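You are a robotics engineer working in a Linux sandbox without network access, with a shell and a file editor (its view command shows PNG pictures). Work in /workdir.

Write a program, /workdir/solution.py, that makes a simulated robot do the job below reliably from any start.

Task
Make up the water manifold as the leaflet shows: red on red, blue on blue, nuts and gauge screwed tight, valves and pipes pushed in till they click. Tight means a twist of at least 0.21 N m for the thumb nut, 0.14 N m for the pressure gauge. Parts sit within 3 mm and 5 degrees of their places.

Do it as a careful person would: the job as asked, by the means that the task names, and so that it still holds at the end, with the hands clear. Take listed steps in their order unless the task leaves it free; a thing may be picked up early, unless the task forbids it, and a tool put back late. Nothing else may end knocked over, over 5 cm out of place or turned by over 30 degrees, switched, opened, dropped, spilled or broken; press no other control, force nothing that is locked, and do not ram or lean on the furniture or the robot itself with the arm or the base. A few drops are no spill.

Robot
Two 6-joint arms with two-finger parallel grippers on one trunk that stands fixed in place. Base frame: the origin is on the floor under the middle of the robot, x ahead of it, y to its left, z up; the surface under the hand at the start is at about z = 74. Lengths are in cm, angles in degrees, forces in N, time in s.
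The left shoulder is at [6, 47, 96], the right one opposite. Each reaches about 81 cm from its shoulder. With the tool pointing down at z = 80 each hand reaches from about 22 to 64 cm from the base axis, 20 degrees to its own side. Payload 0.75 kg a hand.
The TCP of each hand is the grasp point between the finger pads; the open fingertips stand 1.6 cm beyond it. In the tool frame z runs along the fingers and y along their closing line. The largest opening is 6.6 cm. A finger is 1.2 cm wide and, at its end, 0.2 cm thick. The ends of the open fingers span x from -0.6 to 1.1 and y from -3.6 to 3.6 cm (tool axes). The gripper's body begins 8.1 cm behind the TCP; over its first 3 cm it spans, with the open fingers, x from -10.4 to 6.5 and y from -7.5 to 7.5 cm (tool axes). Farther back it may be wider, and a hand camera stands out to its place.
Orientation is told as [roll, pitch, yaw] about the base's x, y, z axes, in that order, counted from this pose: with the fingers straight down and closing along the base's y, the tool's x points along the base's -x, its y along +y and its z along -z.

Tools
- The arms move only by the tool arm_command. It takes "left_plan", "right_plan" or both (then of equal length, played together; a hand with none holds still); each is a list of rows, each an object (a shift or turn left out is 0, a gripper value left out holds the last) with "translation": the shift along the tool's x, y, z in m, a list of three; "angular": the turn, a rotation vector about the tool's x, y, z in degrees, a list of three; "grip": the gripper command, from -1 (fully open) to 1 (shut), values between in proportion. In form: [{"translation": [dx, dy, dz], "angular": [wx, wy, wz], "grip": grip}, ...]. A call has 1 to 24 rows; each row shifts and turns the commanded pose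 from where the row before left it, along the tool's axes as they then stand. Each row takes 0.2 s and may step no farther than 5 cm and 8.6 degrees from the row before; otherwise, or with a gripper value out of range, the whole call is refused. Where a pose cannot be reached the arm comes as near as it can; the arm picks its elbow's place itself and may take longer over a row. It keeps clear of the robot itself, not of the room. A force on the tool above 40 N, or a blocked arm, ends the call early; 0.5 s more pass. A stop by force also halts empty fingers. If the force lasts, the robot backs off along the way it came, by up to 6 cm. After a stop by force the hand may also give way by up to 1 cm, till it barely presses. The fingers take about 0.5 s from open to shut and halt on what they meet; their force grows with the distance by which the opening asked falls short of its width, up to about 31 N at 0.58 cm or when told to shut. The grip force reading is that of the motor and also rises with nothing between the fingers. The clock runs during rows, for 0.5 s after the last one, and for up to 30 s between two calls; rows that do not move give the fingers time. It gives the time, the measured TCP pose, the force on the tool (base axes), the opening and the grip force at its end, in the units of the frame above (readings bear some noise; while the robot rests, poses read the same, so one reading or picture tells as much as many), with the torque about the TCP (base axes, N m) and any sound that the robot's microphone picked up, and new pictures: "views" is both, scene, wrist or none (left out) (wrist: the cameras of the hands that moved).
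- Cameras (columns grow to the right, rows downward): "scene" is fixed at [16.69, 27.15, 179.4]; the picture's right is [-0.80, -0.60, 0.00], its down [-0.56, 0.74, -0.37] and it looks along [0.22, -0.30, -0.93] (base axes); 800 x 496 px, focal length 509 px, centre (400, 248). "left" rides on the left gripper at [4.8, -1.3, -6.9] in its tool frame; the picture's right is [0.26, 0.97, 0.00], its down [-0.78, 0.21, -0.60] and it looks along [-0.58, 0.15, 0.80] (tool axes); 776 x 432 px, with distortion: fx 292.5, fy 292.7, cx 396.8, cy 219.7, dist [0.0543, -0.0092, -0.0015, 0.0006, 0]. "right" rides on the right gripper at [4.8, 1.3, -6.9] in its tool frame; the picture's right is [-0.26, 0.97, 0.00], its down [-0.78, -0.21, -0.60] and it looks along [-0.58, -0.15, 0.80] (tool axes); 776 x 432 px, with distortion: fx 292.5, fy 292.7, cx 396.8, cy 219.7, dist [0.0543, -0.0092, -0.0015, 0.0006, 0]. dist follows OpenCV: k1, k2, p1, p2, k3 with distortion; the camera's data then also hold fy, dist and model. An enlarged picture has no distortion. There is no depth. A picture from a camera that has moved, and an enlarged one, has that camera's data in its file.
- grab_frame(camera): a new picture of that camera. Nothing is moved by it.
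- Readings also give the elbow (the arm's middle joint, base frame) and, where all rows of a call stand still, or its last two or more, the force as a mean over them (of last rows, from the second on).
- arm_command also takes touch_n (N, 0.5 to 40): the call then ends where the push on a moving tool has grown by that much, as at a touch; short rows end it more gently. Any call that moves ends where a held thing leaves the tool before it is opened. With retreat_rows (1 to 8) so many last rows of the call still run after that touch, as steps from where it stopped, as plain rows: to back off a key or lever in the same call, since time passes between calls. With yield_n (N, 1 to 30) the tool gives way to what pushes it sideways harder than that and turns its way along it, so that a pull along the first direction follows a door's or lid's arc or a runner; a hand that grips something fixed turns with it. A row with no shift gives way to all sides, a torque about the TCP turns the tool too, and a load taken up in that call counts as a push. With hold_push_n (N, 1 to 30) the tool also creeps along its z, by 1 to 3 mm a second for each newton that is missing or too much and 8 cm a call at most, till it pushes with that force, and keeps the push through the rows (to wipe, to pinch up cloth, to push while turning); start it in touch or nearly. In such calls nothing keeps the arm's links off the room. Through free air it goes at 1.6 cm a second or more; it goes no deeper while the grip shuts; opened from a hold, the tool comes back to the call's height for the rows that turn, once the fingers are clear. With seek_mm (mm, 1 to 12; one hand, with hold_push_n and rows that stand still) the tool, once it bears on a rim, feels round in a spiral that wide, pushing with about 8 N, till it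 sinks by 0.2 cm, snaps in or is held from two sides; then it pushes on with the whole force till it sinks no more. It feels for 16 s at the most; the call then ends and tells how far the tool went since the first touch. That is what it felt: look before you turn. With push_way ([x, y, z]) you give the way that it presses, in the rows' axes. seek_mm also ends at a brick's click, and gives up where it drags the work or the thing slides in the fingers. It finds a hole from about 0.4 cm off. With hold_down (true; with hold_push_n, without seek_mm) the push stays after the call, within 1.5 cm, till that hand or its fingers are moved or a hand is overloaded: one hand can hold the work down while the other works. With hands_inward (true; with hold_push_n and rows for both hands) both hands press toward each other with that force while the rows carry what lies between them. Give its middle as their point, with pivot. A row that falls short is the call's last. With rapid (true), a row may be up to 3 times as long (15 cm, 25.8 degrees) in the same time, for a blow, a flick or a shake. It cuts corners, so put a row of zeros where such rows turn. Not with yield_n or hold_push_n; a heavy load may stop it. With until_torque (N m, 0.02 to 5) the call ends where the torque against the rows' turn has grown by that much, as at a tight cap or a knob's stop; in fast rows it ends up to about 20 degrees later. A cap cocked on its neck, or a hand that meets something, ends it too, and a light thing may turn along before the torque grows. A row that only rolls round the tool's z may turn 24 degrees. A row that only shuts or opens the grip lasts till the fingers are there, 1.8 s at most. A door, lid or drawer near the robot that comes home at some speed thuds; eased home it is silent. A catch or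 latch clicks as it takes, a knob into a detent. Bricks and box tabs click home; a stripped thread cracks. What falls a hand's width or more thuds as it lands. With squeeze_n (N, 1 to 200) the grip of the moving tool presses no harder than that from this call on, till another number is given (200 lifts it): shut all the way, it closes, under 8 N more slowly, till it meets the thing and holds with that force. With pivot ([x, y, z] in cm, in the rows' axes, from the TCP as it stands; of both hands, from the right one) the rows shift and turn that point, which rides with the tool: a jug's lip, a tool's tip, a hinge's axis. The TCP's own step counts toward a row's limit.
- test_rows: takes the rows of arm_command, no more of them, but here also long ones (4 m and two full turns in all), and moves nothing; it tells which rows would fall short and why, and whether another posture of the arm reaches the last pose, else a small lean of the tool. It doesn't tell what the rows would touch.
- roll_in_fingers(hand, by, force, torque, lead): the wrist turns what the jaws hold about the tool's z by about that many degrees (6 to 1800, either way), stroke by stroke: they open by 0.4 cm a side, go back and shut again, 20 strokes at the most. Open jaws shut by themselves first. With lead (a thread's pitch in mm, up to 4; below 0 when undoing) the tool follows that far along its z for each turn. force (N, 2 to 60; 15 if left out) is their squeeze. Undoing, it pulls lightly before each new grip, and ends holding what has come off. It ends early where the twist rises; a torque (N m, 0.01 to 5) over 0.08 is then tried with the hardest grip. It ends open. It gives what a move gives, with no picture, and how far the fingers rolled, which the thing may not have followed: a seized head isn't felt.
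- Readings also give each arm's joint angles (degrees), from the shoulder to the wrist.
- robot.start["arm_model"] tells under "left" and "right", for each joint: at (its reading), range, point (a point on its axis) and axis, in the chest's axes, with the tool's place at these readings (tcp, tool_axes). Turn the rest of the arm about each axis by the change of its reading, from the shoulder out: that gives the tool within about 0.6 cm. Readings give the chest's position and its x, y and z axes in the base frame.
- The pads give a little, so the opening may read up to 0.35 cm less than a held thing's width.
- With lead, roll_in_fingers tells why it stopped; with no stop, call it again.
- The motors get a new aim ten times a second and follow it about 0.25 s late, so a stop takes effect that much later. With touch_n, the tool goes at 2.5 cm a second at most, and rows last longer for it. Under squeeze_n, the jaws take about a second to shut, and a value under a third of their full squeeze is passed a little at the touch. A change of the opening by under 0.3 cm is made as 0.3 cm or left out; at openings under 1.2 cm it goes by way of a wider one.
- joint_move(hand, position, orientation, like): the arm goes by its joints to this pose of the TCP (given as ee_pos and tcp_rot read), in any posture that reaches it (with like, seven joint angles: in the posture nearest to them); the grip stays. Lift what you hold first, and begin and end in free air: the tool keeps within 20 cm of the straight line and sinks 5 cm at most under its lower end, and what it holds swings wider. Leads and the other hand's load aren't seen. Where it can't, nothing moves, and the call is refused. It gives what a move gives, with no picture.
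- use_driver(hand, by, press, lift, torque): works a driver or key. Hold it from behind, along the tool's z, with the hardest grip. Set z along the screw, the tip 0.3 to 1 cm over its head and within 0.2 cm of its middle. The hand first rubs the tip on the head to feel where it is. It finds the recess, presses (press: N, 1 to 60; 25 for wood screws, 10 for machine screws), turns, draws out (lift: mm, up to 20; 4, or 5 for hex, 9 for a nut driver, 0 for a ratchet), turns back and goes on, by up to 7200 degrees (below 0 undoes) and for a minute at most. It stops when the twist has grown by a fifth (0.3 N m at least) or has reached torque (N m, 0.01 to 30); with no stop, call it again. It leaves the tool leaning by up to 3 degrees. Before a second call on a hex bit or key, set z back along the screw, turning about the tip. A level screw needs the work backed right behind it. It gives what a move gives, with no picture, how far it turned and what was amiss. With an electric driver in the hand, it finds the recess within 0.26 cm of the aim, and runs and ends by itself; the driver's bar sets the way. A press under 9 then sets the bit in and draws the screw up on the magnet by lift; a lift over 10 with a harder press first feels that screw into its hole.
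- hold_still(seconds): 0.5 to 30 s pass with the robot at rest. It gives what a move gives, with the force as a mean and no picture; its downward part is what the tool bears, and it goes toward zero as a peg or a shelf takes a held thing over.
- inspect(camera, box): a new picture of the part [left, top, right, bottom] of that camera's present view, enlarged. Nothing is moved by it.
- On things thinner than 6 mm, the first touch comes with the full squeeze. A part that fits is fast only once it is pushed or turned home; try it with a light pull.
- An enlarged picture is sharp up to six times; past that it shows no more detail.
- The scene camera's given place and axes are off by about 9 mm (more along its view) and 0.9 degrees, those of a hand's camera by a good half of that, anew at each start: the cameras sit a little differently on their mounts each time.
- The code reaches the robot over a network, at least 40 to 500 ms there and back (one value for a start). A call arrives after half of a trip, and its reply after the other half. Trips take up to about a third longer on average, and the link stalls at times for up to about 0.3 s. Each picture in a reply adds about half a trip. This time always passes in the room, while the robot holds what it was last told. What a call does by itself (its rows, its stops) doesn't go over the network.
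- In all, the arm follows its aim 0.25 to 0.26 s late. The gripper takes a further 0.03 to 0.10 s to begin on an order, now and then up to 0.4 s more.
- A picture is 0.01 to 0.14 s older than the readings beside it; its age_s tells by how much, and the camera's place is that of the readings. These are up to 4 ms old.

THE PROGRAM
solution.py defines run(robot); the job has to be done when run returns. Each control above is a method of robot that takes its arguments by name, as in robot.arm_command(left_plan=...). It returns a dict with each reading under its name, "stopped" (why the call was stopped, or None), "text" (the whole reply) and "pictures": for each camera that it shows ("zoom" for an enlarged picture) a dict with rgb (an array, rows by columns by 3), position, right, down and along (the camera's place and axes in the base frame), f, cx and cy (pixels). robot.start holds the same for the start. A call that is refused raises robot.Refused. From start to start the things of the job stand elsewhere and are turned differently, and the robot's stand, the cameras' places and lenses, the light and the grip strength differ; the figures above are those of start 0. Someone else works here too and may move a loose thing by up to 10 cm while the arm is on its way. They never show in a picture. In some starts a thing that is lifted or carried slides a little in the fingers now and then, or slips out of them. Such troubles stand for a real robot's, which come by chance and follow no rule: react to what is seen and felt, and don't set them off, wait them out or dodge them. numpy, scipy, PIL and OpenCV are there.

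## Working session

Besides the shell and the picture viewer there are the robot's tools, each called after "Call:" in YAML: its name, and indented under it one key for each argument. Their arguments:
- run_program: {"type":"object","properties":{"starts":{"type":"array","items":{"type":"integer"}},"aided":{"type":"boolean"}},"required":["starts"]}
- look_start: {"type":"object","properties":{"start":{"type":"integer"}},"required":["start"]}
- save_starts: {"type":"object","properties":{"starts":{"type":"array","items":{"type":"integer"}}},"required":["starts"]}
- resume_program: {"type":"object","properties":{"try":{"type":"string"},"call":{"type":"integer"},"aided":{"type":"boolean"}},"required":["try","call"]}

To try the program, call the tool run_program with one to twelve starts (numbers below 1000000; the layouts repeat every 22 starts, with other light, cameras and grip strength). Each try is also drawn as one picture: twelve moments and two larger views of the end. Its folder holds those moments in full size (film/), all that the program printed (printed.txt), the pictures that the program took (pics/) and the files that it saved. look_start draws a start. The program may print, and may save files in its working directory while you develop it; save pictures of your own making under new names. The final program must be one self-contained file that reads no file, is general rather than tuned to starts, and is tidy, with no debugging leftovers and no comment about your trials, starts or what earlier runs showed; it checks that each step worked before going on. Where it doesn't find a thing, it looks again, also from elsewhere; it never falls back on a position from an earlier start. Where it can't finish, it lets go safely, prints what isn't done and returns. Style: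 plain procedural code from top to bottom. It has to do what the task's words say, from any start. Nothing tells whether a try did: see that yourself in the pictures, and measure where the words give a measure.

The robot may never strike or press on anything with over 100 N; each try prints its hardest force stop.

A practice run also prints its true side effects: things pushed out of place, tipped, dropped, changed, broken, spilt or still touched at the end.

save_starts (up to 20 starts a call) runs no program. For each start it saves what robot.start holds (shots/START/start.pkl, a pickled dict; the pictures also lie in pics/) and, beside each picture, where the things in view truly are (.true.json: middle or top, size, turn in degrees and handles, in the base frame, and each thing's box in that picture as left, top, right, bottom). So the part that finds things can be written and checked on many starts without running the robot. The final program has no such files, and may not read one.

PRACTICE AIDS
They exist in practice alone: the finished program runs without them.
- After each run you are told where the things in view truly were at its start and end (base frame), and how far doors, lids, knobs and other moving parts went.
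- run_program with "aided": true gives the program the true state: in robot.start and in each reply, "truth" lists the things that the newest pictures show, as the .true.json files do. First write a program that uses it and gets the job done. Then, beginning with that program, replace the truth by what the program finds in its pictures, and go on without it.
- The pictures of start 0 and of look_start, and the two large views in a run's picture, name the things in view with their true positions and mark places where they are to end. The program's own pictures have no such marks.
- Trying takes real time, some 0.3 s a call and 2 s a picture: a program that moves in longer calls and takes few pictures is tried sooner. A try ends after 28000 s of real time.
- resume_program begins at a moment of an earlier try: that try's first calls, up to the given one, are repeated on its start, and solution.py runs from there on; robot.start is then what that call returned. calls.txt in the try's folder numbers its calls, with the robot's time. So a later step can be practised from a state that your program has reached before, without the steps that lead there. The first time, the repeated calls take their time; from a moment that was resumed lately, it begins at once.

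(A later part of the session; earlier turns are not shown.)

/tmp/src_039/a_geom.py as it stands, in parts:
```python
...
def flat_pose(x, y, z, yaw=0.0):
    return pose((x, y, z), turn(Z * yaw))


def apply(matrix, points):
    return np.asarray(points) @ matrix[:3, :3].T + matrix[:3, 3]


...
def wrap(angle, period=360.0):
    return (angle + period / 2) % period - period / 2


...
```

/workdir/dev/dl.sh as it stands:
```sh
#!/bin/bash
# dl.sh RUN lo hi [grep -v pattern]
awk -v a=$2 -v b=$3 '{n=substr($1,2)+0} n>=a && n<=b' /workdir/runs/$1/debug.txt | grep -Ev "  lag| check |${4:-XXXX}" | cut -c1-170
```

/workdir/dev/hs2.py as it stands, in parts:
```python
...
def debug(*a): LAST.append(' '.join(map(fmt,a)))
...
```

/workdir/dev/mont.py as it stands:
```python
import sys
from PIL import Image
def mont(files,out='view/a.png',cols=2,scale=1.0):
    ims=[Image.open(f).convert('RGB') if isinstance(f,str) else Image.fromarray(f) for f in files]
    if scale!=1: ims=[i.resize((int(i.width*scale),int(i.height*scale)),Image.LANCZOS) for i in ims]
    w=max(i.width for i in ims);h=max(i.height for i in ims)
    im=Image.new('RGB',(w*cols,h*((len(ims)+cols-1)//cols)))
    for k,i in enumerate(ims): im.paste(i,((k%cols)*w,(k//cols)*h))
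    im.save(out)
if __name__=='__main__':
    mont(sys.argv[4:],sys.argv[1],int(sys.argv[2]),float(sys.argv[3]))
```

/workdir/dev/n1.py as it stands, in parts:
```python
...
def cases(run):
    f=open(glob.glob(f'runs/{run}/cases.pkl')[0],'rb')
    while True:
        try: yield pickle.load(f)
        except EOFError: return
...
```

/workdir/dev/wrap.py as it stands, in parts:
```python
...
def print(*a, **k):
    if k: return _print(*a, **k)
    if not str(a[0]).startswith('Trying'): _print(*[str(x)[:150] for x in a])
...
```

```bash
cd /workdir && cat src/l_board.py src/m_main.py; cat dev/aid.py dev/wrap.py dev/x_res.py
```

```text
# ---------------------------------------------------------------- sliding the board into reach

FRICTION_RADIUS, REGRIP_COST, OUT_OF_REACH_COST = 14.0, 9.0, 200.0
POCKETS, BOARD_FEET = grid_over((-STUD_X, STUD_X), (-ROW_Y, ROW_Y), 0), grid_over((-14.7, 14.7), (-8.2, 8.2), 0)
LATTICE = np.array([1.25, 1.25, 5.0])


def board_poses(states):
    return np.array([flat_pose(x, y, TABLE, yaw) for x, y, yaw in states])


def board_clearance(job, poses):
    """The gap between the board and the trays or the table's front, at each of these poses."""
    corners = spread_out(poses, grid_over((-16.5, 16.5), (-10, 10), 0))
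    gaps = [SIDE[tray.colour] * apply(inverse(tray.pose), corners)[..., 1] - 20.2 for tray in of_kind(job, 'tray')]
    return np.min([*gaps, corners[..., 0] - table_edge(job) + 6.5], (0, 2))


def foot_catches(job, starts, ends):
    """Whether a foot of the board that hangs over the table's edge has to come back between these poses."""
    before, after = (spread_out(poses, BOARD_FEET)[..., 0] - table_edge(job) for poses in (starts, ends))
    return ((before < 0.8) & (after > -2.5) & (after > before + 0.3)).any(-1)


def seat_costs(job, seat, poses):
    """How awkward it is to fill a seat, for each of these poses of the board."""
    grasps, part = grasps_of(seat.kind, seat.colour), make_thing(seat.kind, seat.colour)
    clear = own_clearance(part, np.eye(4), grasps.tools) > 0.04
    holds, places = grasps.tools[clear], [make_place(Record(pose=at), seat.at, seat=seat) for at in poses]
    placing = grasps.costs[clear] + [[place_costs(None, arm, part, place, holds).min(0) for arm in job.arms] for place in places]
    picks = [[grasp_costs(None, arm, other, other.pose, grasps.spins[:, None] @ holds).min(0) for arm in job.arms]
             for other in parts_for(job, seat)]
    fetching = np.min(picks + [np.full(placing.shape[1:], REGRASP_COST * (1.5 if seat.kind in ('valve', 'pipe') else 4))], 0)
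    costs = (placing + fetching).min((1, 2))
    return np.minimum(costs + (placing[..., can_screw(holds)].min((1, 2)) if seat.kind in TIGHT else 0), OUT_OF_REACH_COST)


def crowding_costs(job, poses):
    return 5 * np.maximum(2 - board_clearance(job, poses), 0) ** 2


def working_costs(job, poses):
    """How awkward the whole job is, for each of these poses of the board."""
    return 1.5 * sum(seat_costs(job, seat, poses) for seat in job.seats)


def pocket_costs(job, poses):
    """How awkward each pocket is to hold at each of these poses; the hand can lean along the board's y."""
    costs = []
    for arm, lean in product(job.arms, range(-30, 31, 10)):
        wrists = spread_out(poses, POCKETS + Y * HAND_LENGTH * np.sin(np.radians(lean)))
        away = norm((wrists - arm.shoulder)[..., :2], axis=-1)
        costs.append(np.where(away < 56.5, (np.maximum(away - 52, 0) / 2) ** 2 + (lean / 20) ** 2, np.inf))
    return np.min(costs, 0)


def slide_moves(job, poses, shape):
    """The moves between the lattice's poses that a hand on one pocket can make, with taking and leaving it: from, to, costs.

    The fingers can hardly twist the board, so it has to turn as its friction makes it trail behind the hand.
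    """
    cells, awkward, held = np.indices(shape).reshape(3, -1).T, pocket_costs(job, poses), np.arange(len(POCKETS) * len(poses))
    effort = (0.1 + 0.03 * job.doubt) * (1 + awkward / 3 + crowding_costs(job, poses)[:, None])
    levers, free = spread_out(poses, POCKETS) - poses[:, None, :3, 3], len(held) + held % len(poses)
    moves = [(free, held, REGRIP_COST / 2 + np.minimum(awkward.T.ravel(), 1e4)), (held, free, np.full(len(held), REGRIP_COST / 2))]
    for step in [np.array(step) for step in product(range(-2, 3), repeat=3) if any(step)]:
        starts = np.flatnonzero(((cells + step >= 0) & (cells + step < shape))[:, :2].all(1))
        ends = np.ravel_multi_index((cells[starts] + step).T, shape, mode='wrap')
        move = step * LATTICE * (1, 1, np.radians(FRICTION_RADIUS))
        twist = np.abs(move[2] - np.cross(levers[starts] + levers[ends], move)[..., 2] / 2 / FRICTION_RADIUS) / norm(move)
        costs = norm(move) * (effort[starts] + effort[ends]) * (1 + (twist / 0.1) ** 2)
        costs += 3 * foot_catches(job, poses[starts], poses[ends])[:, None]
        row, pocket = np.nonzero((twist < 0.2) & np.isfinite(costs))
        moves.append((starts[row] + pocket * len(poses), ends[row] + pocket * len(poses), costs[row, pocket]))
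    return moves


def plan_slides(job):
    """For a lattice of board poses, held at each pocket or free: the cost left to a good working place, and the next node."""
    corner = table_edge(job), between_trays(job)[1]
    axes = [corner[0] + np.arange(5.5, 38.5, LATTICE[0]), corner[1] + np.arange(-12.5, 13, LATTICE[1]), np.arange(-180, 180, LATTICE[2])]
    states, shape = grid_over(*axes), [len(axis) for axis in axes]
    poses, count = board_poses(states), len(states)
    samples = [corner[0] + np.array([8, 10.5, 13, 15.5]), corner[1] + np.array([-2.5, 0, 2.5]), np.arange(-180, 181, 15)]
    tried = board_poses(grid_over(*samples))
    roomy, costs = board_clearance(job, tried) > -2, np.full(len(tried), 400.0)
    costs[roomy] = working_costs(job, tried[roomy])
    final = interpn(samples, costs.reshape(4, 3, -1), states, bounds_error=False, fill_value=1e4) + crowding_costs(job, poses)
    free, goal = np.arange(count) + len(POCKETS) * count, (len(POCKETS) + 1) * count
    links = slide_moves(job, poses, shape) + [(free, np.full(count, goal), final)]
    starts, ends, weights = map(np.concatenate, zip(*links))
    left, onward = dijkstra(csr_matrix((weights, (ends, starts)), (goal + 1, goal + 1)), True, goal, return_predecessors=True)
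    return Record(states=states, poses=poses, left=left, onward=onward)


def slides_ahead(slides, board, pocket):
    """The cost that is left with a hold on this pocket, the board's way to its place, and the part of it that is for this hold."""
    offsets, count = slides.states - np.r_[board.pose[:2, 3], yaw_of(board.pose)], len(slides.states)
    nodes = [pocket * count + norm(wrap(offsets) / LATTICE, axis=1).argmin()]
    while slides.onward[nodes[-1]] >= 0:
        nodes.append(slides.onward[nodes[-1]])
    layers, cells = np.divmod(np.array(nodes[1:-1], int), count)
    return slides.left[nodes[0]], slides.poses[cells], slides.poses[cells[np.logical_and.accumulate(layers == pocket)]]


def in_the_way(job, board, path):
    """The loose parts that the board would run into."""
    return [thing for thing in standing(job) if thing.kind in RESTS and root_of(thing).kind != 'tray'
            and (np.abs(spread_out(inverse(path), box_corners(thing)))[..., :2] < board.shape.high[:2] + 2.5).all(-1).any()]


def next_slide(job, slides, board):
    """The arm and the hold on a pocket with which to slide the board on; None once that is not worth it."""
    room, grasps, options = room_without(job, board), grasps_of('board', None), []
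    here = (working_costs(job, board.pose[None]) + crowding_costs(job, board.pose[None]))[0]
    for pocket, point in enumerate(POCKETS):
        left, path, stretch = slides_ahead(slides, board, pocket)
        near = norm((grasps.tools[:, :3, 3] - point)[:, :2], axis=1) < 2
        for arm in job.arms * bool(len(stretch) and left + REGRIP_COST / 2 + 8 * job.doubt < here):
            costs = np.array([grasp_costs(None, arm, board, at, grasps.tools[near]) for at in [board.pose, *stretch]])
            totals = np.where(np.logical_and.accumulate(np.isfinite(costs)), np.minimum(costs, 20), 25).mean(0)
            totals += sum(0.15 * grasp_costs(room, arm, board, at, grasps.tools[near]) for at in (board.pose, stretch[0]))
            totals += grasps.costs[near] + job.doubt * job.random.random()
            options.append(Record(cost=left + totals.min(), part=board, arm=arm, hold=grasps.tools[near][totals.argmin()],
                                  spin=np.eye(4), room=room, pocket=pocket, path=path, stretch=stretch))
    best = min(options, key=lambda option: option.cost, default=None)
    say('slide?', board.pose[:2, 3], yaw_of(board.pose), 'here', here, best and (best.arm.name, best.pocket, round(best.cost), best.path[-1][:2, 3], round(yaw_of(best.path[-1]))))  #dbg
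    return best if best and np.isfinite(best.cost) else None


def flattened(at):
    return flat_pose(*at[:2, 3], 0, yaw_of(at))


def drag_board(job, slides, route):
    """Slides the gripped board along its way, a short stretch and a look at a time, as far as this hold serves.

    The gripped end is lifted where a foot might catch on the table's edge.
    """
    arm, board, stretch = route.arm, route.part, route.stretch[:3]
    for _ in range(10):
        hold = flattened(inverse(board.pose) @ tool_pose(arm) @ inverse(route.hold)) @ route.hold
        path = list(takewhile(lambda at: np.isfinite(grasp_costs(route.room, arm, board, at, route.hold[None])[0]), stretch))
        debug('drag', board.pose[:2, 3], yaw_of(board.pose), 'slip', base_twist(route.hold, hold), len(stretch), len(path), arm.width, board_clearance(job, board.pose[None]))  #dbg
        if not path or max(np.divide(gap(hold, route.hold), (0.9, 14))) > 1:
            return
        stations = np.array([board.pose, *path])
        if foot_catches(job, stations[:-1], stations[1:]).any() or job.doubt > 2:
            stations = [board.pose, *(pose(Z * 2.0) @ stations), path[-1]]
        stations = [joints_to_read(arm, at @ hold) for at in stations]
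        reply = follow(job, arm, np.concatenate([np.linspace(a, b, 3)[1:] for a, b in zip(stations, stations[1:])]), free=False)
        board.pose = shifted(flattened(tool_pose(arm) @ inverse(hold)), Z * TABLE)
        look_at(job, arm, board, (0.4, 0.4, 0, 0, 0, 2.5))
        debug('  dragged', base_twist(path[-1], board.pose), joint_lag(arm) - arm.bias)  #dbg
        if reply['short'] or len(stretch) < 2:
            return
        stretch = slides_ahead(slides, board, route.pocket)[2][:3]


def place_board(job):
    """Slides the empty board to where the arms reach it well, after stowing the loose parts that are in its way."""
    board, slides, in_vain = of_kind(job, 'board')[0], plan_slides(job), 0
    for _ in range(24):
        route = next_slide(job, slides, board)
        lying = [part for part in standing(job) if part.kind in SUNK and is_lying(part)]
        blocking = in_the_way(job, board, route.path) if route else []
        if stow(job, without(lying, blocking) + blocking):
            continue
        if blocking and job.doubt < 6:
            look_closer(job, blocking[job.doubt // 2 % len(blocking)])
            raise Setback('a part is in the way of the board')
        if not route:
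            break
        if approach(job, route):
            before = slides_ahead(slides, board, route.pocket)[0]
            grip(job, route)
            drag_board(job, slides, route)
            open_and_rise(job, route.arm)
            look_at(job, route.arm, board)
            in_vain += slides_ahead(slides, board, route.pocket)[0] > before - 1
            if in_vain == 2:
                raise Setback('the board gets no nearer to its place')
    if any(seat_costs(job, seat, board.pose[None])[0] >= OUT_OF_REACH_COST for seat in job.seats):
        raise Setback('the board did not get within reach')
    job.board_placed, job.doubt = True, 0


def stow(job, parts):
    """Moves the part that is easiest to move into a hole of a tray, or on top of one; tells whether one could be moved."""
    options = []
    for part in parts:
        places = free_holes(job, part) or [place for place in flat_rests(job, room_without(job, part), part) if place.base.kind == 'tray']
        for place in places:
            place.cost += 6 * (part.colour not in (None, place.base.colour))
        options.append((plan_route(job, part, places, True).cost, part, places))
    cost, part, places = min(options, key=lambda option: option[0], default=(np.inf, None, None))
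    if np.isfinite(cost):
        carry(job, [part], places)
    return np.isfinite(cost)


# ---------------------------------------------------------------- the job

MOST_SETBACKS_IN_A_ROW, MOST_SETBACKS = 9, 40


def open_and_rise(job, arm):
    """Takes the load off the hand, opens it a little and lifts it clear."""
    follow(job, arm, [arm.joints], free=False)
    set_opening(job, arm, min(arm.width + 1.4, OPEN) if arm.width > 1 else 0)
    glide(job, arm, raised(arm, tool_pose(arm), 4), step=0.8)


def put_aside(job, arm):
    """Puts the held part in a free hole, down on clear ground, or else back where it was taken."""
    part = arm.held
    glide(job, arm, raised(arm, tool_pose(arm), 3), step=0.8)
    set_opening(job, arm, 0, squeeze_n=200)
    still_held(arm)
    room = make_room(standing(job))
    places = free_holes(job, part) * (job.doubt < 4) + flat_rests(job, room, part)
    choice = best_place(arm, Record(room=room, hold=inverse(arm.hold), places=places, left=[place.cost for place in places]))
    place, spin = choice or (arm.origin, np.eye(4))
    if place.depth and job.doubt < 6:
        put(job, arm, place, spin)
        return
    travel(job, arm, raised(arm, tool_over(arm, place, spin, place.depth), 1 + SAG_MARGIN))
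    settle(job, arm, tool_over(arm, place, spin, place.depth + 0.8), 0.15)
    lower(job, arm, place, spin, -0.5)
    let_go(job, arm, place)


def clear_hands(job):
    """Empties both hands safely and parks them out of the scene camera's way."""
    for arm in job.arms:
        if arm.held and arm.held.base is None and job.doubt < 10:
            put_aside(job, arm)
        if not is_parked(arm):
            if arm.held and arm.held.base is None:
                lose(arm.held)
            arm.held = None
            open_and_rise(job, arm)
            park(job, arm)


def start_job(robot):
    job = Record(robot=robot, arms=[make_arm(robot.start, name) for name in ('left', 'right')], things=make_things(),
                 seats=make_seats(), random=np.random.default_rng(0), doubt=0, camera=None, heard='', board_placed=False)
    for arm in job.arms:
        arm.command = arm.parking
        angles = Rotation.from_matrix(arm.command[:3, :3] @ TOOL_DOWN).as_euler('xyz', True)
        take_readings(job, robot.joint_move(hand=arm.name, position=arm.command[:3, 3].tolist(), orientation=angles.tolist()))
    return job


def next_seat(job):
    """The seat to work on: one that is begun, else the one farthest from the arms, or another if that goes badly."""
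    def nearness(seat):
        return not seat.part, -min(norm(pose_of(place_of(job, seat))[:3, 3] - arm.shoulder) for arm in job.arms)

    seats = sorted(open_seats(job), key=nearness)
    return seats[job.doubt // 6 % len(seats)]


def work(job):
    """Looks at the whole table, then goes on with the leaflet's steps till all are done or one goes wrong."""
    clear_hands(job)
    survey(job)
    say('survey; lost', [name_of(thing) for thing in job.things if thing.lost])  #dbg
    if of_kind(job, 'board')[0].lost:
        raise Setback('the board is not seen')
    for arm in job.arms:
        if not arm.has_bearings:
            get_bearings(job, arm)
    for kind in {seat.kind for seat in open_seats(job)} if job.board_placed else RESTS:
        if any(thing.lost for thing in of_kind(job, kind)):
            search_with_hands(job, kind)
    if not job.board_placed:
        save_state(job)  #dbg
        place_board(job)
        return
    while open_seats(job):
        save_state(job)  #dbg
        seat = next_seat(job)
        fill(job, seat)
        job.doubt *= not seat.done


def run(robot):
    job = start_job(robot)
    for _ in range(MOST_SETBACKS):
        try:
            finished = not open_seats(job)
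            work(job)
            if finished and not open_seats(job):
                break
        except Exception as setback:
            say('SETBACK', setback if isinstance(setback, Setback) else 'CRASH ' + repr(setback) + __import__('traceback').format_exc())  #dbg
            print(f'Trying again: {setback}')
            for arm in job.arms:
                arm.failures, arm.target = arm.failures[-12:] + [arm.target] * (arm.target is not None), None
            job.doubt += 2
            if job.doubt >= 2 * MOST_SETBACKS_IN_A_ROW:
                break
    try:
        job.doubt = 6
        clear_hands(job)
    except Exception as setback:
        print(f'The hands could not be cleared: {setback}')
    missing = [name_of(seat) for seat in job.seats if not seat.done]
    print('Not done: ' + ', '.join(missing) if missing else 'The manifold is made up.')

import pickle, time
np.set_printoptions(precision=2, suppress=True, linewidth=200)
LOG = []
class Proxy:
    def __init__(s, robot): PROXY[0] = s; s.r = robot; s.start = robot.start; s.Refused = robot.Refused; s.n = 0; s.t = 0
    def __getattr__(s, name):
        def call(**k):
            r = getattr(s.r, name)(**k); s.n += 1; s.t = r.get('time_s', s.t)
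            LOG.append((name, k, {a: b for a, b in r.items() if a != 'pictures'}))
            if r.get('stopped') or r.get('heard'): say(name, 'stopped:', r.get('stopped'), 'heard:', r.get('heard'))
            return r
        return call
KIND = {'manifold backboard': 'board', 'hot header': 'header', 'cold header': 'header', 'clamp bar': 'bar', 'shutoff valve': 'valve', 'branch pipe': 'pipe', 'thumb nut': 'nut'}
def world_from_truth(truth):
    g = lambda n: [t for t in truth if t['name'] == n][0]
    things = [make_thing('table', None, pose((0, 0, 74)))]
    b = g('manifold backboard'); things.append(make_thing('board', None, flat_pose(*b['centre'][:2], 74, b['yaw'])))
    for n, c in (('hot header', RED), ('cold header', BLUE)):
        h = g(n); tray = make_thing('tray', c, flat_pose(*h['centre'][:2], 74, h['yaw']) @ pose((-.65, 0, 0))); things.append(tray)
        for kind, slot, hole in tray_slots(c):
            t = make_thing(kind, c if kind in ('header', 'valve', 'pipe') else None, tray.pose @ slot); t.base = tray; things.append(t)
    return things
def overlay(view, group, others=(), scale=1):
    im = cv2.resize(view.rgb, None, fx=scale, fy=scale, interpolation=cv2.INTER_CUBIC) if scale != 1 else view.rgb.copy()
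    e = visible_edges(view, group, others, most=4000)
    if len(e.points):
        o, s = edge_offsets(view, e, 2)
        ok = ((np.abs(o) < 1.3) & (s > 0)).any(1)
        for u, k in zip(e.pixels, ok):
            c = ((u + .5) * scale - .5)
            cv2.circle(im, (int(c[0] * 16), int(c[1] * 16)), 10 if scale < 2 else 16, (0, 255, 0) if k else (255, 0, 255), -1, cv2.LINE_AA, 4)
    return im
def zoom_at(job, arm, point, half=40):
    cam = camera_pose(arm, arm.errors); p = job.robot.start['pictures'][arm.name]
    u = cv2.projectPoints(apply(inverse(cam), point)[None].astype(float), np.zeros(3), np.zeros(3), np.array([[p['f'], 0, p['cx']], [0, p['fy'], p['cy']], [0, 0, 1]]), np.array(p['dist']))[0].ravel()
    b = [int(np.clip(u[0] - half * 1.8, 0, 776 - half * 3.6)), int(np.clip(u[1] - half, 0, 432 - half * 2))]
    v = make_view(job.robot.inspect(camera=arm.name, box=b + [b[0] + int(half * 3.6), b[1] + 2 * half])['pictures']['zoom'])
    v.pose = cam @ inverse(arm.read @ arm.mount) @ v.pose
    return v

import sys
DBG = open('debug.txt', 'w') if 'OFFLINE' not in globals() else sys.stdout
PROXY = [None]
def fmt(a):
    if isinstance(a, float): return '%.2f' % a
    return str(a)
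def debug(*a):
    p = PROXY[0]
    print(f'#{p.n} {p.t:.0f}s' if p else '', *map(fmt, a), file=DBG, flush=True)
def say(*a):
    p = PROXY[0]
    debug('==', *a)
    if a[0] == 'SETBACK': SETBACKS.append(f'#{p.n} {str(a[1])[:60]}' if p else '')
SETBACKS = []
SHAPES = {id(shape_of(k, c)): (k, c) for k in SOLIDS if k != 'link' for c in ((RED, BLUE) if k in ('header', 'valve', 'pipe', 'tray', 'valve body', 'handle') else (-1, 1) if 'finger' in k else (None,))}
def snap(view, group, others=(), more=None):
    if PROXY[0]:
        raw = view.rgb
        with open('cases.pkl', 'ab') as f: pickle.dump((PROXY[0].n, more, view.pose, [(getattr(t, 'kind', None) or SHAPES[id(t.shape)][0], getattr(t, 'colour', None) or SHAPES[id(t.shape)][1], t.pose) for t in group], [(t.kind, t.colour, t.pose) for t in others], LOG[-1][2].get('truth')), f)
        if more: view.rgb = getattr(view, 'drawn', raw)
        view.drawn = overlay(view, group, others); view.rgb = raw
        cv2.imwrite(f'v{PROXY[0].n:04d}.jpg', view.drawn[..., ::-1], [1, 85])
def save_state(job):
    r, job.robot = job.robot, None
    pickle.dump(job, open(f'state_{r.n}.pkl', 'wb')); job.robot = r
def load_state(robot, path):
    job = pickle.load(open('/workdir/runs/' + path, 'rb')); job.robot = robot; job.heard = ''
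    robot.n = int(path.split('_')[-1][:-4])
    for t in job.things: t.shape = shape_of(t.kind, t.colour); t.pose = pose(t.pose[:3, 3], Rotation.from_matrix(t.pose[:3, :3]).as_matrix())
    for a in job.arms:
        if not hasattr(a, 'parking'): a.parking = parking_pose(a.shoulder, job.camera[:3, 3])
        if not hasattr(a, 'failures'): a.failures, a.target = [], None
        if not hasattr(a, 'lag_covariance'): a.lag_covariance = lag_doubt(.5); a.play = PLAY.copy()
    return job


_run, _print = run, print
def print(*a, **k):
    if k: return _print(*a, **k)
    if not str(a[0]).startswith('Trying'): _print(*[str(x)[:150] for x in a])
def run(robot):
    p = Proxy(robot)
    try:
        _run(p)
    finally:
        pickle.dump(LOG, open('log.pkl', 'wb'))
        _print('cpu %.0f' % time.process_time(), len(SETBACKS), 'setbacks:', '; '.join(SETBACKS[:5]))

STATE, UNTIL = '039_start221/state_392.pkl', 6
def start_job(robot):
    job = load_state(robot, STATE); job.seats = job.seats[:UNTIL]
    return job
```

```bash
cd /workdir && ls runs/039_start661 | grep -v "^v[0-9]" | grep -v state_ | head -20; ls dev; cat runs/039_start661/printed.txt | head; ls runs | grep -E "^03[489]" | tr '\n' ' '
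```

```text
calls.txt
cases.pkl
debug.txt
film
film.png
log.pkl
pics
printed.txt
solution.py
P.json
aid.py
ba.py
build.sh
c1.py
c2.py
cams.py
cg.py
cg2.py
cg3.py
cg4.py
cg5.py
dl.sh
e10.py
e11.py
e12.py
e13.py
e14.py
e8.py
e9.py
ed.py
gs.py
hs.py
hs2.py
hs3.py
ins.py
lib.py
lib2.py
m1.py
m2.py
m3.py
m4.py
m5.py
m6.py
m7.py
m8.py
mont.py
n1.py
pshapes.py
rl.py
s2.py
sk.py
sv.py
sv2.py
t0.py
t1.py
t2.py
t3.py
t4.py
tl.py
tr.py
ts.py
vm.sh
vy.py
vy2.py
w0.py
wg.py
wrap.py
x0.py
x_body.py
x_res.py
z1.py
z2.py
z3.py
The manifold is made up.
cpu 545 6 setbacks: #241 the blue valve slipped out of the fingers; #892 the red valve slipped out of the fingers; #980 the red valve is not home; #1009 the fingers missed the red valve; #1043 the red valve is not home
034_start308 034_start309 034_start310 034_start313 034_start314 034_start315 034_start316 034_start319 034_start320 034_start321 034_start323 034_start327 038_start14 038_start309 038_start321 038_start4 038_start465 038_start467 038_start486 038_start494 038_start669 038_start676 038_start677 038_start678 039_start221 039_start233 039_start309 039_start470 039_start484 039_start661 039_start666 039_start667 039_start671 039_start672 039_start675 039_start679 
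```

```bash
cd /workdir && grep -E "== put (red|blue) valve|swivel|SETBACK|route (red|blue) valve" runs/039_start661/debug.txt | cut -c1-150
```

```text
#32 84s == route blue valve right 37.07 [47.88 -7.73 75.39] lean 13.71
#57 160s == route blue valve right 4.92 [ 42.62 -22.51  77.74] lean 50.90
#81 205s == route red valve left 49.75 [46.07 24.07 75.47] lean 3.22
#129 320s == route red valve left 53.15 [30.88 22.96 75.41] lean 14.12
#156 384s == route red valve left 6.28 [45.57 14.5  77.21] lean 38.69
#197 453s == route blue valve right 53.28 [36.84 -9.94 75.46] lean 21.68
#226 517s == route blue valve right 6.75 [45.07 -6.86 75.38] lean 41.62
#241 545s == SETBACK the blue valve slipped out of the fingers
#256 558s == route blue valve right 14.65 [43.97 -8.16 75.31] lean 40.91
#286 645s == route blue valve right 50.94 [ 33.77 -12.21  75.3 ] lean 19.86
#311 697s == route blue valve right 18.94 [36.7   7.62 77.31] lean 49.75
#841 1786s == route red valve left 3.68 [40.88 29.04 74.41] lean 21.19
#869 1834s swivel -2.16 0.06 0
#871 1837s swivel -1.53 0.11 0
#873 1840s swivel -1.38 0.09 1
#875 1842s swivel -1.24 0.10 2
#878 1846s == put red valve True [-0.09 -0.05  0.    0.3  -0.08 -1.05]
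#878 1846s == route red valve left 3.98 [34.47 29.12 74.4 ] lean 20.97
#892 1871s == SETBACK the red valve slipped out of the fingers
#907 1883s == route red valve left 4.67 [34.39 28.84 74.4 ] lean 20.00
#938 1948s swivel 8.20 0.08 0
#940 1951s swivel 2.17 0.10 0
#942 1954s swivel 0.85 0.10 0
#945 1959s == put red valve True [0.08 0.07 0.3  1.29 0.5  1.54]
#945 1959s == route red valve left 3.06 [47.38 28.76 74.44] lean 18.96
#977 2019s swivel 0.25 -0.01 0
#980 2023s == put red valve True [ 0.15  0.12  0.24  1.14  0.46 -6.14]
#980 2023s == SETBACK the red valve is not home
#995 2036s == route red valve right 2.13 [40.78 -1.01 80.27] lean 18.91
#1009 2066s == SETBACK the fingers missed the red valve
#1024 2080s == route red valve right 4.41 [40.65 -1.05 80.12] lean 20.58
#1040 2111s swivel 0.35 0.05 0
#1043 2115s == put red valve True [-0.04 -0.1   0.05  0.88  0.68 20.77]
#1043 2115s == SETBACK the red valve is not home
#1058 2129s == route blue valve right 5.12 [ 33.5  -17.34  74.47] lean 20.90
#1097 2200s swivel 0.29 0.06 0
#1100 2204s == put blue valve True [-0.05 -0.09  0.02  0.94  0.11 -0.5 ]
#1100 2204s == route red valve right 3.80 [40.63 -1.05 80.08] lean 28.30
#1110 2221s swivel 29.00 0.01 0
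#1112 2225s swivel 0.03 0.08 0
#1115 2230s == put red valve True [-0.02  0.14  0.13  0.2   0.59 -0.71]
#1115 2230s == route blue valve right 26.10 [ 46.48 -17.2   74.5 ] lean 1.16
#1126 2254s == SETBACK the blue valve slipped out of the fingers
#1141 2265s == route blue valve right 94.87 [45.03 -5.72 75.56] lean 20.84
#1174 2336s == route blue valve right 39.63 [ 53.7  -29.2   77.85] lean 52.67
#1199 2385s == route blue valve left 21.82 [ 33.39 -17.29  74.58] lean 39.12
#1237 2461s swivel 1.35 0.03 0
#1239 2464s swivel 0.28 0.02 0
#1242 2469s == put blue valve True [ 0.17 -0.06  0.09  0.06 -0.16 -2.31]
#1242 2469s == route blue valve right 22.28 [ 40.06 -17.45  74.52] lean 0.87
#1270 2527s == route blue valve right 7.84 [ 33.58 -17.49  74.51] lean 39.87
#1305 2590s swivel -1.88 0.10 0
#1307 2594s swivel -0.43 0.17 0
#1310 2598s == put blue valve True [-0.07 -0.08  0.1   0.24 -0.56 -0.97]
```

```bash
cd /workdir && cat dev/vy2.py | head -40; echo ------; cat dev/n1.py | head -50; echo -----; tail -3 runs/039_start661/calls.txt | cut -c1-200
```

```text
exec(open('/workdir/dev/n1.py').read())
import re
rows=[]
for d in sorted(sum([glob.glob(f'runs/{p}*') for p in sys.argv[1:]],[])):
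    if not os.path.exists(d+'/cases.pkl'): continue
    log=pickle.load(open(d+'/log.pkl','rb')); L=open(d+'/debug.txt').read()
    puts=[(int(m[1]),float(m[2].split()[-1])) for m in re.finditer(r'#(\d+) \S+ == put \w+ valve \w+ \[(.*?)\]',L)]
    sw={int(m[1]):float(m[2]) for m in re.finditer(r'#(\d+) \S+ swivel (\S+)',L)}
    for c in cases(d[5:]):
        if c[1]=='h' and c[0] in sw and c[0]-2 not in sw:
            P=c[3][0][2]; cam=apply(inverse(P),c[2][:3,3])-Z*5
            T=log[c[0]-1][2].get('truth'); b=[t for t in T if 'board' in t['name']][0]
            bp=[t[2] for t in c[4] if t[0]=='board'][0]; loc=apply(inverse(bp),P[:3,3]); tb=flat_pose(*b['centre'][:2],74,b['yaw'])
            vs=[t for t in T if 'valve' in t['name'] and norm((apply(inverse(tb),t['centre'])-loc)[:2])<1.5]
            if vs: rows.append((abs(wrap(azimuth_of(cam)+90,360)),angle_between(cam,Z),wrap(vs[0]['yaw']-b['yaw'],360),sw[c[0]],next((p[1] for p in puts if p[0]==c[0]+3),np.nan),d[5:8]+d[14:],c[0]))
rows.sort()
for lo,hi in ((0,20),(20,45),(45,75),(75,105),(105,135),(135,155),(155,181)):
    a=np.array([r[:5] for r in rows if lo<=r[0]<hi])
    if len(a): print(lo,len(a),'held err mean %.1f sd %.1f'%((a[:,3]-a[:,2]).mean(),(a[:,3]-a[:,2]).std()),'put err mean %.1f sd %.1f'%(np.nanmean(a[:,4]-a[:,2]),np.nanstd(a[:,4]-a[:,2])),[(int(r[0]),int(r[1]),round(float(r[3]-r[2]),1),r[5],r[6]) for r in rows if lo<=r[0]<hi and abs(r[3]-r[2])>2.4])
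------
exec(open('/workdir/dev/lib2.py').read())
def cases(run):
    f=open(glob.glob(f'runs/{run}/cases.pkl')[0],'rb')
    while True:
        try: yield pickle.load(f)
        except EOFError: return
@cache
def pic_paths(run):
    log=pickle.load(open(glob.glob(f'runs/{run}/log.pkl')[0],'rb'))
    ps=sorted([p for p in glob.glob(f'runs/{run}/pics/*.png') if ('left' in p or 'right' in p) and '/000_' not in p],key=lambda p:int(os.path.basename(p).split('_')[0]))
    ns=[n for n,(a,k,r) in enumerate(log,1) if k.get('views')=='wrist']
    assert len(ps)==len(ns),(len(ps),len(ns))
    return dict(zip(ns,ps))
def case_view(run,n,vpose):
    p=pic_paths(run)[n]; j=json.load(open(p[:-4]+'.json'))
    v=make_view(dict(j,rgb=np.array(Image.open(p).convert('RGB')))); v.pose=vpose; return v
def case(run,n,more=None):
    for c in cases(run):
        if c[0]==n and c[1]==more: return case_view(run,n,c[2]),[make_thing(*t) for t in c[3]],[make_thing(*t) for t in c[4]],c[5]
-----
1556 3042.4 s inspect
1557 3042.6 s inspect
1558 3042.9 s inspect
```

```bash
cd /workdir && python3 dev/mont.py view/a.png 2 1 runs/039_start661/v0977.jpg runs/039_start661/v0980.jpg runs/039_start661/v1040.jpg runs/039_start661/v1043.jpg && bash dev/dl.sh 039_start661 975 981 "lag"; bash dev/dl.sh 039_start661 1034 1044 "lag"
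```

```text
#975 2016s == arm_command stopped: None heard: snap
#975 2016s press 15 [ 0.02  0.29 -0.37  0.61  0.51 -0.29] [-0.29  4.9   1.73  0.56  0.6  -0.43] [-3.8, 5.8, 23.4] 2.32
#977 2019s look 887 0.68 [ 0.02 -0.08 -0.03 -0.22  0.11 -0.02]
#977 2019s   focus board 564 0.70 [-0.01 -0.01  0.    0.   -0.    0.05]
#977 2019s   focus header 284 0.73 [-0.02 -0.02 -0.   -0.    0.    0.11]
#977 2019s   wide 0 249 0.78 249 0.80
#977 2019s held 249 0.78 [ 0.17  0.01 -0.07  0.33  0.95 -0.45]
#977 2019s swivel 0.25 -0.01 0
#980 2023s look 1076 0.72 [ 0.01 -0.06 -0.03 -0.09 -0.03  0.03]
#980 2023s   focus board 615 0.78 [ 0.02 -0.03  0.    0.   -0.    0.06]
#980 2023s   focus valve 130 0.87 [ 0.03  0.19  0.24  0.45  1.09 -6.15]
#980 2023s handle 36 0.92
#980 2023s == put red valve True [ 0.15  0.12  0.24  1.14  0.46 -6.14]
#980 2023s == SETBACK the red valve is not home
#1034 2103s   settle 0.18 [ 0.1  -0.13  0.05 -0.62  0.22  0.  ]
#1035 2104s   settle 0.13 [ 0.04 -0.12 -0.08 -0.11  0.03 -0.11]
#1037 2107s look 891 0.83 [-0.05 -0.02 -0.01  0.05  0.13  0.  ]
#1037 2107s   focus board 651 0.83 [ 0.02  0.05  0.   -0.    0.   -0.07]
#1037 2107s   focus valve 129 0.80 [-0.03 -0.02  0.01  0.11  0.16 -0.72]
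#1038 2109s   settle 0.07 [ 0.05 -0.01  0.14  0.08  0.17  0.02]
#1039 2110s gripped 2.38 [ 0.1   0.03  0.19  0.17 -0.02  0.04]
#1040 2111s look 708 0.85 [-0.03 -0.02  0.01  0.   -0.01  0.  ]
#1040 2111s   focus board 503 0.85 [-0.03 -0.03 -0.    0.    0.   -0.01]
#1040 2111s   focus header 91 0.73 [ 0.06 -0.08  0.    0.   -0.    0.05]
#1040 2111s   wide 0 275 0.79 300 0.88
#1040 2111s held 275 0.79 [ 0.06  0.01  0.01 -0.11  0.86  0.64]
#1040 2111s swivel 0.35 0.05 0
#1043 2115s look 1015 0.88 [-0.03 -0.02 -0.05  0.05 -0.12 -0.09]
#1043 2115s   focus board 771 0.89 [-0.05 -0.03  0.    0.   -0.   -0.01]
#1043 2115s   focus valve 133 0.86 [ 0.03 -0.1   0.05  0.41  1.17 20.76]
#1043 2115s handle 33 0.85
#1043 2115s == put red valve True [-0.04 -0.1   0.05  0.88  0.68 20.77]
#1043 2115s == SETBACK the red valve is not home
```

View /workdir/view/a.png

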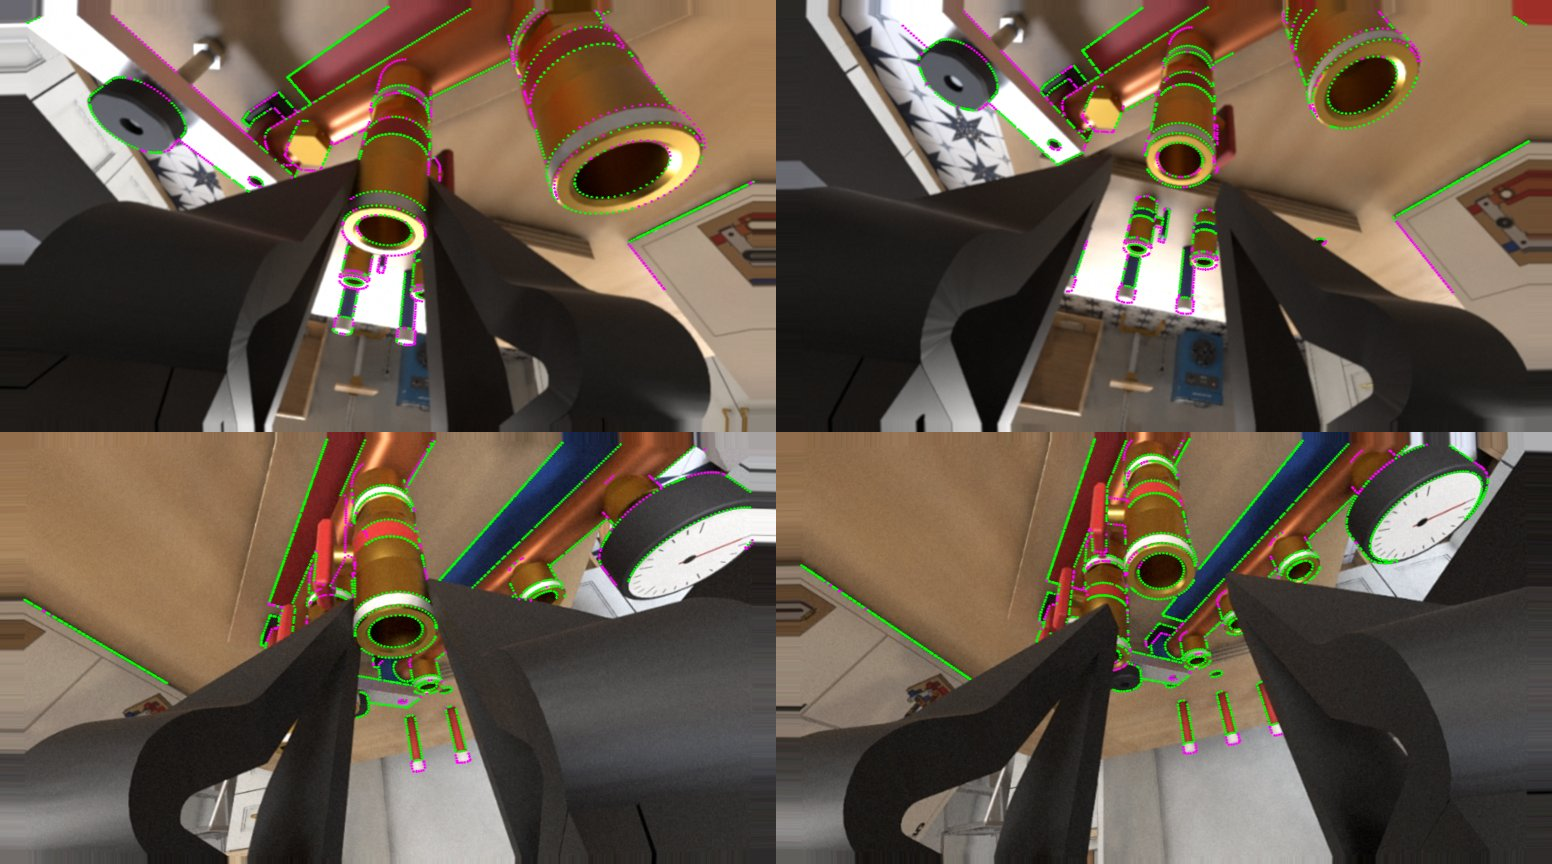

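```bash
cd /workdir && cat dev/lib2.py; cat > dev/vy3.py <<'E'
exec(open('/workdir/dev/n1.py').read())
import re
for d in sorted(glob.glob('runs/0[23]*')):
    if not os.path.exists(d+'/cases.pkl') or not os.path.exists(d+'/log.pkl'): continue
    log=pickle.load(open(d+'/log.pkl','rb'))
    if not any(r.get('truth') for a,k,r in log[:200]): continue
    L=open(d+'/debug.txt').read()
    puts=[(int(m[1]),float(m[2].split()[-1])) for m in re.finditer(r'#(\d+) \S+ == put \w+ valve \w+ \[(.*?)\]',L)]
    if not puts or len(log)<puts[-1][0]: continue
    hist={}; b=None
    for n,(a,k,r) in enumerate(log,1):
        T=r.get('truth') or []
        b=next((t for t in T if 'board' in t['name']),None)
        if not b: continue
        tb=flat_pose(*b['centre'][:2],74,b['yaw'])
        for t in T:
            if 'valve' in t['name'] and abs(t['centre'][2]-83.8)<0.15:
                loc=apply(inverse(tb),t['centre']); key=(int(round((loc[0]+2.9)/5.8)),int(np.sign(loc[1])))
                y=round(float(wrap(t['yaw']-b['yaw'])),1); h=hist.setdefault(key,[])
                if not h or abs(h[-1][1]-y)>1.1: h.append((n,y))
    print(d[5:],[(n,round(p,1)) for n,p in puts])
    print('    ',*[h[-3:] for h in hist.values()])
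E
python3 dev/vy3.py 2>&1 | cut -c1-330 | tail -70
```

```text
import sys, pickle, json, glob, time, os
os.chdir('/workdir'); sys.path.insert(0,'/workdir/dev')
from PIL import Image
OFFLINE=1
for n in sorted(glob.glob('src/*.py'))+['dev/aid.py']: exec(compile(open(n).read(), n, 'exec'), globals())
from mont import mont
def truth_of(s):
    tr=json.load(open(f'shots/{s}/pics/000_scene.true.json'))
    return tr if isinstance(tr,list) else [v for v in tr.values() if isinstance(v,list)][0]
class SurveyRobot:
    def __init__(s, n):
        s.d = pickle.load(open(glob.glob(f'runs/*_start{n}/survey.pkl')[-1], 'rb'))
        s.start = dict(pickle.load(open(f'shots/{n % 22}/start.pkl', 'rb')), pictures=dict(pickle.load(open(f'shots/{n % 22}/start.pkl', 'rb'))['pictures'], scene=s.d['scene']), truth=s.d['truth'])
    def grab_frame(s, camera): return {'pictures': {'scene': s.d['scene']}}
    def inspect(s, camera, box):
        return {'pictures': {'zoom': min(s.d['tiles'], key=lambda t: abs(t[0][0] - box[0]) + abs(t[0][1] - box[1]))[1]}}
def crop(view, im, points, pad=20):
    p = project(view, np.array(points, float)); a = np.maximum(p.min(0) - pad, 0).astype(int); b = (p.max(0) + pad).astype(int)
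    return im[a[1]:b[1], a[0]:b[0]]
def sheet(ims, cols, w, h, path='view/a.png'):
    out = np.zeros((-(-len(ims) // cols) * h, cols * w, 3), np.uint8)
    for i, im in enumerate(ims):
        k = min(w / im.shape[1], h / im.shape[0]); im = cv2.resize(im, None, fx=k, fy=k, interpolation=cv2.INTER_AREA if k < 1 else cv2.INTER_CUBIC)[:h, :w]
        out[i // cols * h:i // cols * h + im.shape[0], i % cols * w:i % cols * w + im.shape[1]] = im
    cv2.imwrite(path, out[..., ::-1])
025_start34 [(670, -0.3), (709, 1.4), (762, -1.8), (800, 0.7), (835, -1.1), (869, -1.3)]
     [(662, -1.0), (665, 1.0)] [(704, 0.0)] [(795, -3.0)] [(830, -3.0)] [(864, -3.0)]
025_start36 [(600, 0.6), (635, 0.5), (677, -3.0), (715, 0.1), (759, -1.2), (786, -1.5)]
     [(595, 1.0)] [(665, -5.0)] [(710, 2.0)] [(752, -4.0), (756, -2.0)] [(779, -4.0), (782, -2.0)]
025_start38 [(574, 1.2), (603, -0.5), (663, -2.7), (704, -0.9), (743, -1.2), (773, -0.7)]
     [(596, 6.0), (599, 0.0)] [(658, -1.0)] [(697, -3.0)] [(736, -4.0)] [(768, -2.0)]
025_start39 [(694, -1.6), (769, -0.1), (819, 1.1), (858, 1.6), (892, 1.9), (920, -2.5)]
     [(722, 14.0), (765, 0.0)] [(807, -7.0), (813, -2.0), (815, 0.0)] [(851, 0.0), (856, -2.0)] [(887, -1.0)] [(915, -3.0)]
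025_start40 [(814, -0.5), (851, -0.9), (886, -2.2), (919, -0.1), (954, -2.1), (984, -1.0)]
     [(844, -3.0)] [(881, -2.0)] [(914, -2.0)] [(949, -3.0)] [(979, -2.0)]
025_start44 [(600, -0.1), (630, 0.5), (665, -0.3), (697, -7.4), (732, -0.5), (761, 1.0), (799, -1.0)]
     [(625, -2.0)] [(660, 1.0)] [(692, -8.0), (728, 0.0)] [(756, 3.0)] [(792, 1.0)]
025_start50 [(838, 0.8), (873, 1.2), (949, -1.2), (1120, 2.1), (1275, -2.3)]
     [(868, -1.0)] [(938, -9.0), (943, -3.0), (945, -1.0)] [(981, 1.0)] [(1113, -1.0), (1118, -3.0)] [(1268, 0.0)]
027_start33 [(537, 0.3), (566, -2.0), (604, 1.4), (636, 1.7), (675, -0.7), (785, -2.3)]
     [(561, -1.0)] [(599, 1.0)] [(631, 1.0)] [(666, -4.0), (669, -2.0)] [(748, -7.0), (781, -1.0)]
027_start35 [(678, 0.4), (712, -1.1), (743, 2.5), (786, 2.3), (813, -0.4), (840, -0.5)]
     [(46, -79.0)] [(673, 0.0)] [(707, -1.0)] [(781, 1.0)] [(808, 0.0)] [(833, -3.0), (836, -1.0)]
027_start37 [(627, -0.5), (656, 0.7), (685, 0.4), (760, -0.6), (800, 0.1), (945, 0.8)]
     [(622, -1.0)] [(651, 1.0)] [(680, 1.0)] [(702, -80.0)] [(747, -2.0)] [(795, -1.0)]
027_start41 [(662, 0.1), (694, 0.2), (727, 2.3), (860, 0.6), (900, -5.8), (937, -1.0), (1010, 0.1)]
     [(44, -178.0), (855, 1.0)] [(657, 2.0)] [(689, 1.0)] [(721, 1.0)] [(893, -7.0), (931, 0.0), (934, 2.0)]
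027_start45 [(1192, 0.9), (1226, -0.5), (1269, 0.1), (1308, 1.1), (1337, 1.5), (1368, 0.2)]
     [(1221, -1.0)] [(1262, -1.0)] [(1301, 1.0), (1304, -1.0)] [(1332, 2.0)] [(1363, 2.0)]
027_start46 [(586, -0.1), (621, -0.4), (651, 1.4), (688, 0.4), (720, 1.7), (751, -0.4)]
     [(616, -1.0)] [(644, 0.0), (649, -2.0)] [(683, 1.0)] [(715, 0.0)] [(746, 0.0)]
027_start50 [(763, -0.3), (798, 1.2), (847, 1.5)]
     [(74, 75.0)] [(793, 0.0)] [(842, 1.0)] [(874, 1.0), (962, 60.0), (964, 43.0)] [(988, -1.0)]
027_start51 [(654, 1.3), (712, 1.3), (758, 0.2), (835, -0.8), (928, -0.4), (962, -0.5), (1013, 0.1), (1101, -1.2), (1211, -3.8), (1299, -1.0), (1366, 0.5), (1450, 0.6), (1486, -1.4), (1540, 1.5), (1646, 0.7), (1702, 1.2), (1760, -3.0), (1823, 1.0), (1909, 0.3)]
     [(753, -1.0)] [(923, -2.0)] [(1096, 0.0)] [(1294, 1.0)] [(1445, 0.0)]
033_start223 [(620, -1.6), (648, 0.3), (806, 0.6), (847, -0.9), (877, -0.4), (907, 0.9)]
     [(615, -3.0)] [(643, -2.0)] [(842, 1.0)] [(872, 1.0)] [(902, 2.0)] [(913, 2.0)]
033_start48 [(591, -1.5), (624, 0.4), (657, -2.2), (688, 2.7), (722, 0.1), (751, -0.6)]
     [(586, 2.0)] [(619, 2.0)] [(683, 3.0)] [(717, 1.0)] [(746, -2.0)]
033_start52 [(494, -0.6), (526, -0.3), (556, -0.1), (592, -1.0), (623, -0.7), (658, -0.4)]
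     [(489, 1.0)] [(551, 1.0)] [(587, 6.0)] [(618, 1.0)] [(653, -6.0)]
033_start53 [(657, -1.3), (687, 1.7), (726, -5.6), (765, -0.5), (805, 1.5), (836, 0.4), (870, -0.9)]
     [(682, -1.0)] [(721, -4.0), (761, 0.0)] [(800, 0.0)] [(831, 1.0)] [(865, 0.0)]
033_start54 [(637, -0.9), (666, 1.3), (707, 2.2), (743, 7.0), (782, 0.7), (829, 1.4), (875, -0.5)]
     [(661, -2.0)] [(702, 2.0)] [(738, 6.0), (776, 1.0)] [(824, 1.0)] [(865, -2.0), (868, 0.0)]
033_start58 [(689, 1.6), (732, -1.9), (783, 0.6), (822, 0.3), (860, 0.2), (892, 3.6), (927, 3.3)]
     [(727, 0.0)] [(776, 2.0), (779, 0.0)] [(817, 0.0)] [(855, 2.0)] [(887, 2.0), (923, -1.0)]
033_start60 [(608, -0.6), (641, 1.6), (678, 0.6), (722, 1.9), (754, 0.1), (784, 1.9)]
     [(636, -1.0)] [(673, 0.0)] [(717, 1.0)] [(749, 1.0)] [(779, 0.0)]
033_start61 [(599, 0.2), (636, -1.1), (681, -1.1), (709, -0.8), (741, -1.6), (768, -0.1)]
     [(631, 1.0)] [(670, -5.0), (675, -3.0), (677, -1.0)] [(704, 2.0)] [(736, 1.0)] [(763, 1.0)]
033_start62 [(671, 3.0), (824, 0.9), (919, 1.9), (959, 2.5), (992, -0.5), (1031, 0.3)]
     [(45, 91.0)] [(754, -66.0)] [(755, -129.0)] [(914, 0.0)] [(954, 2.0)] [(987, 2.0)] [(1018, -3.0), (1025, -1.0)] [(1092, 0.0)]
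```

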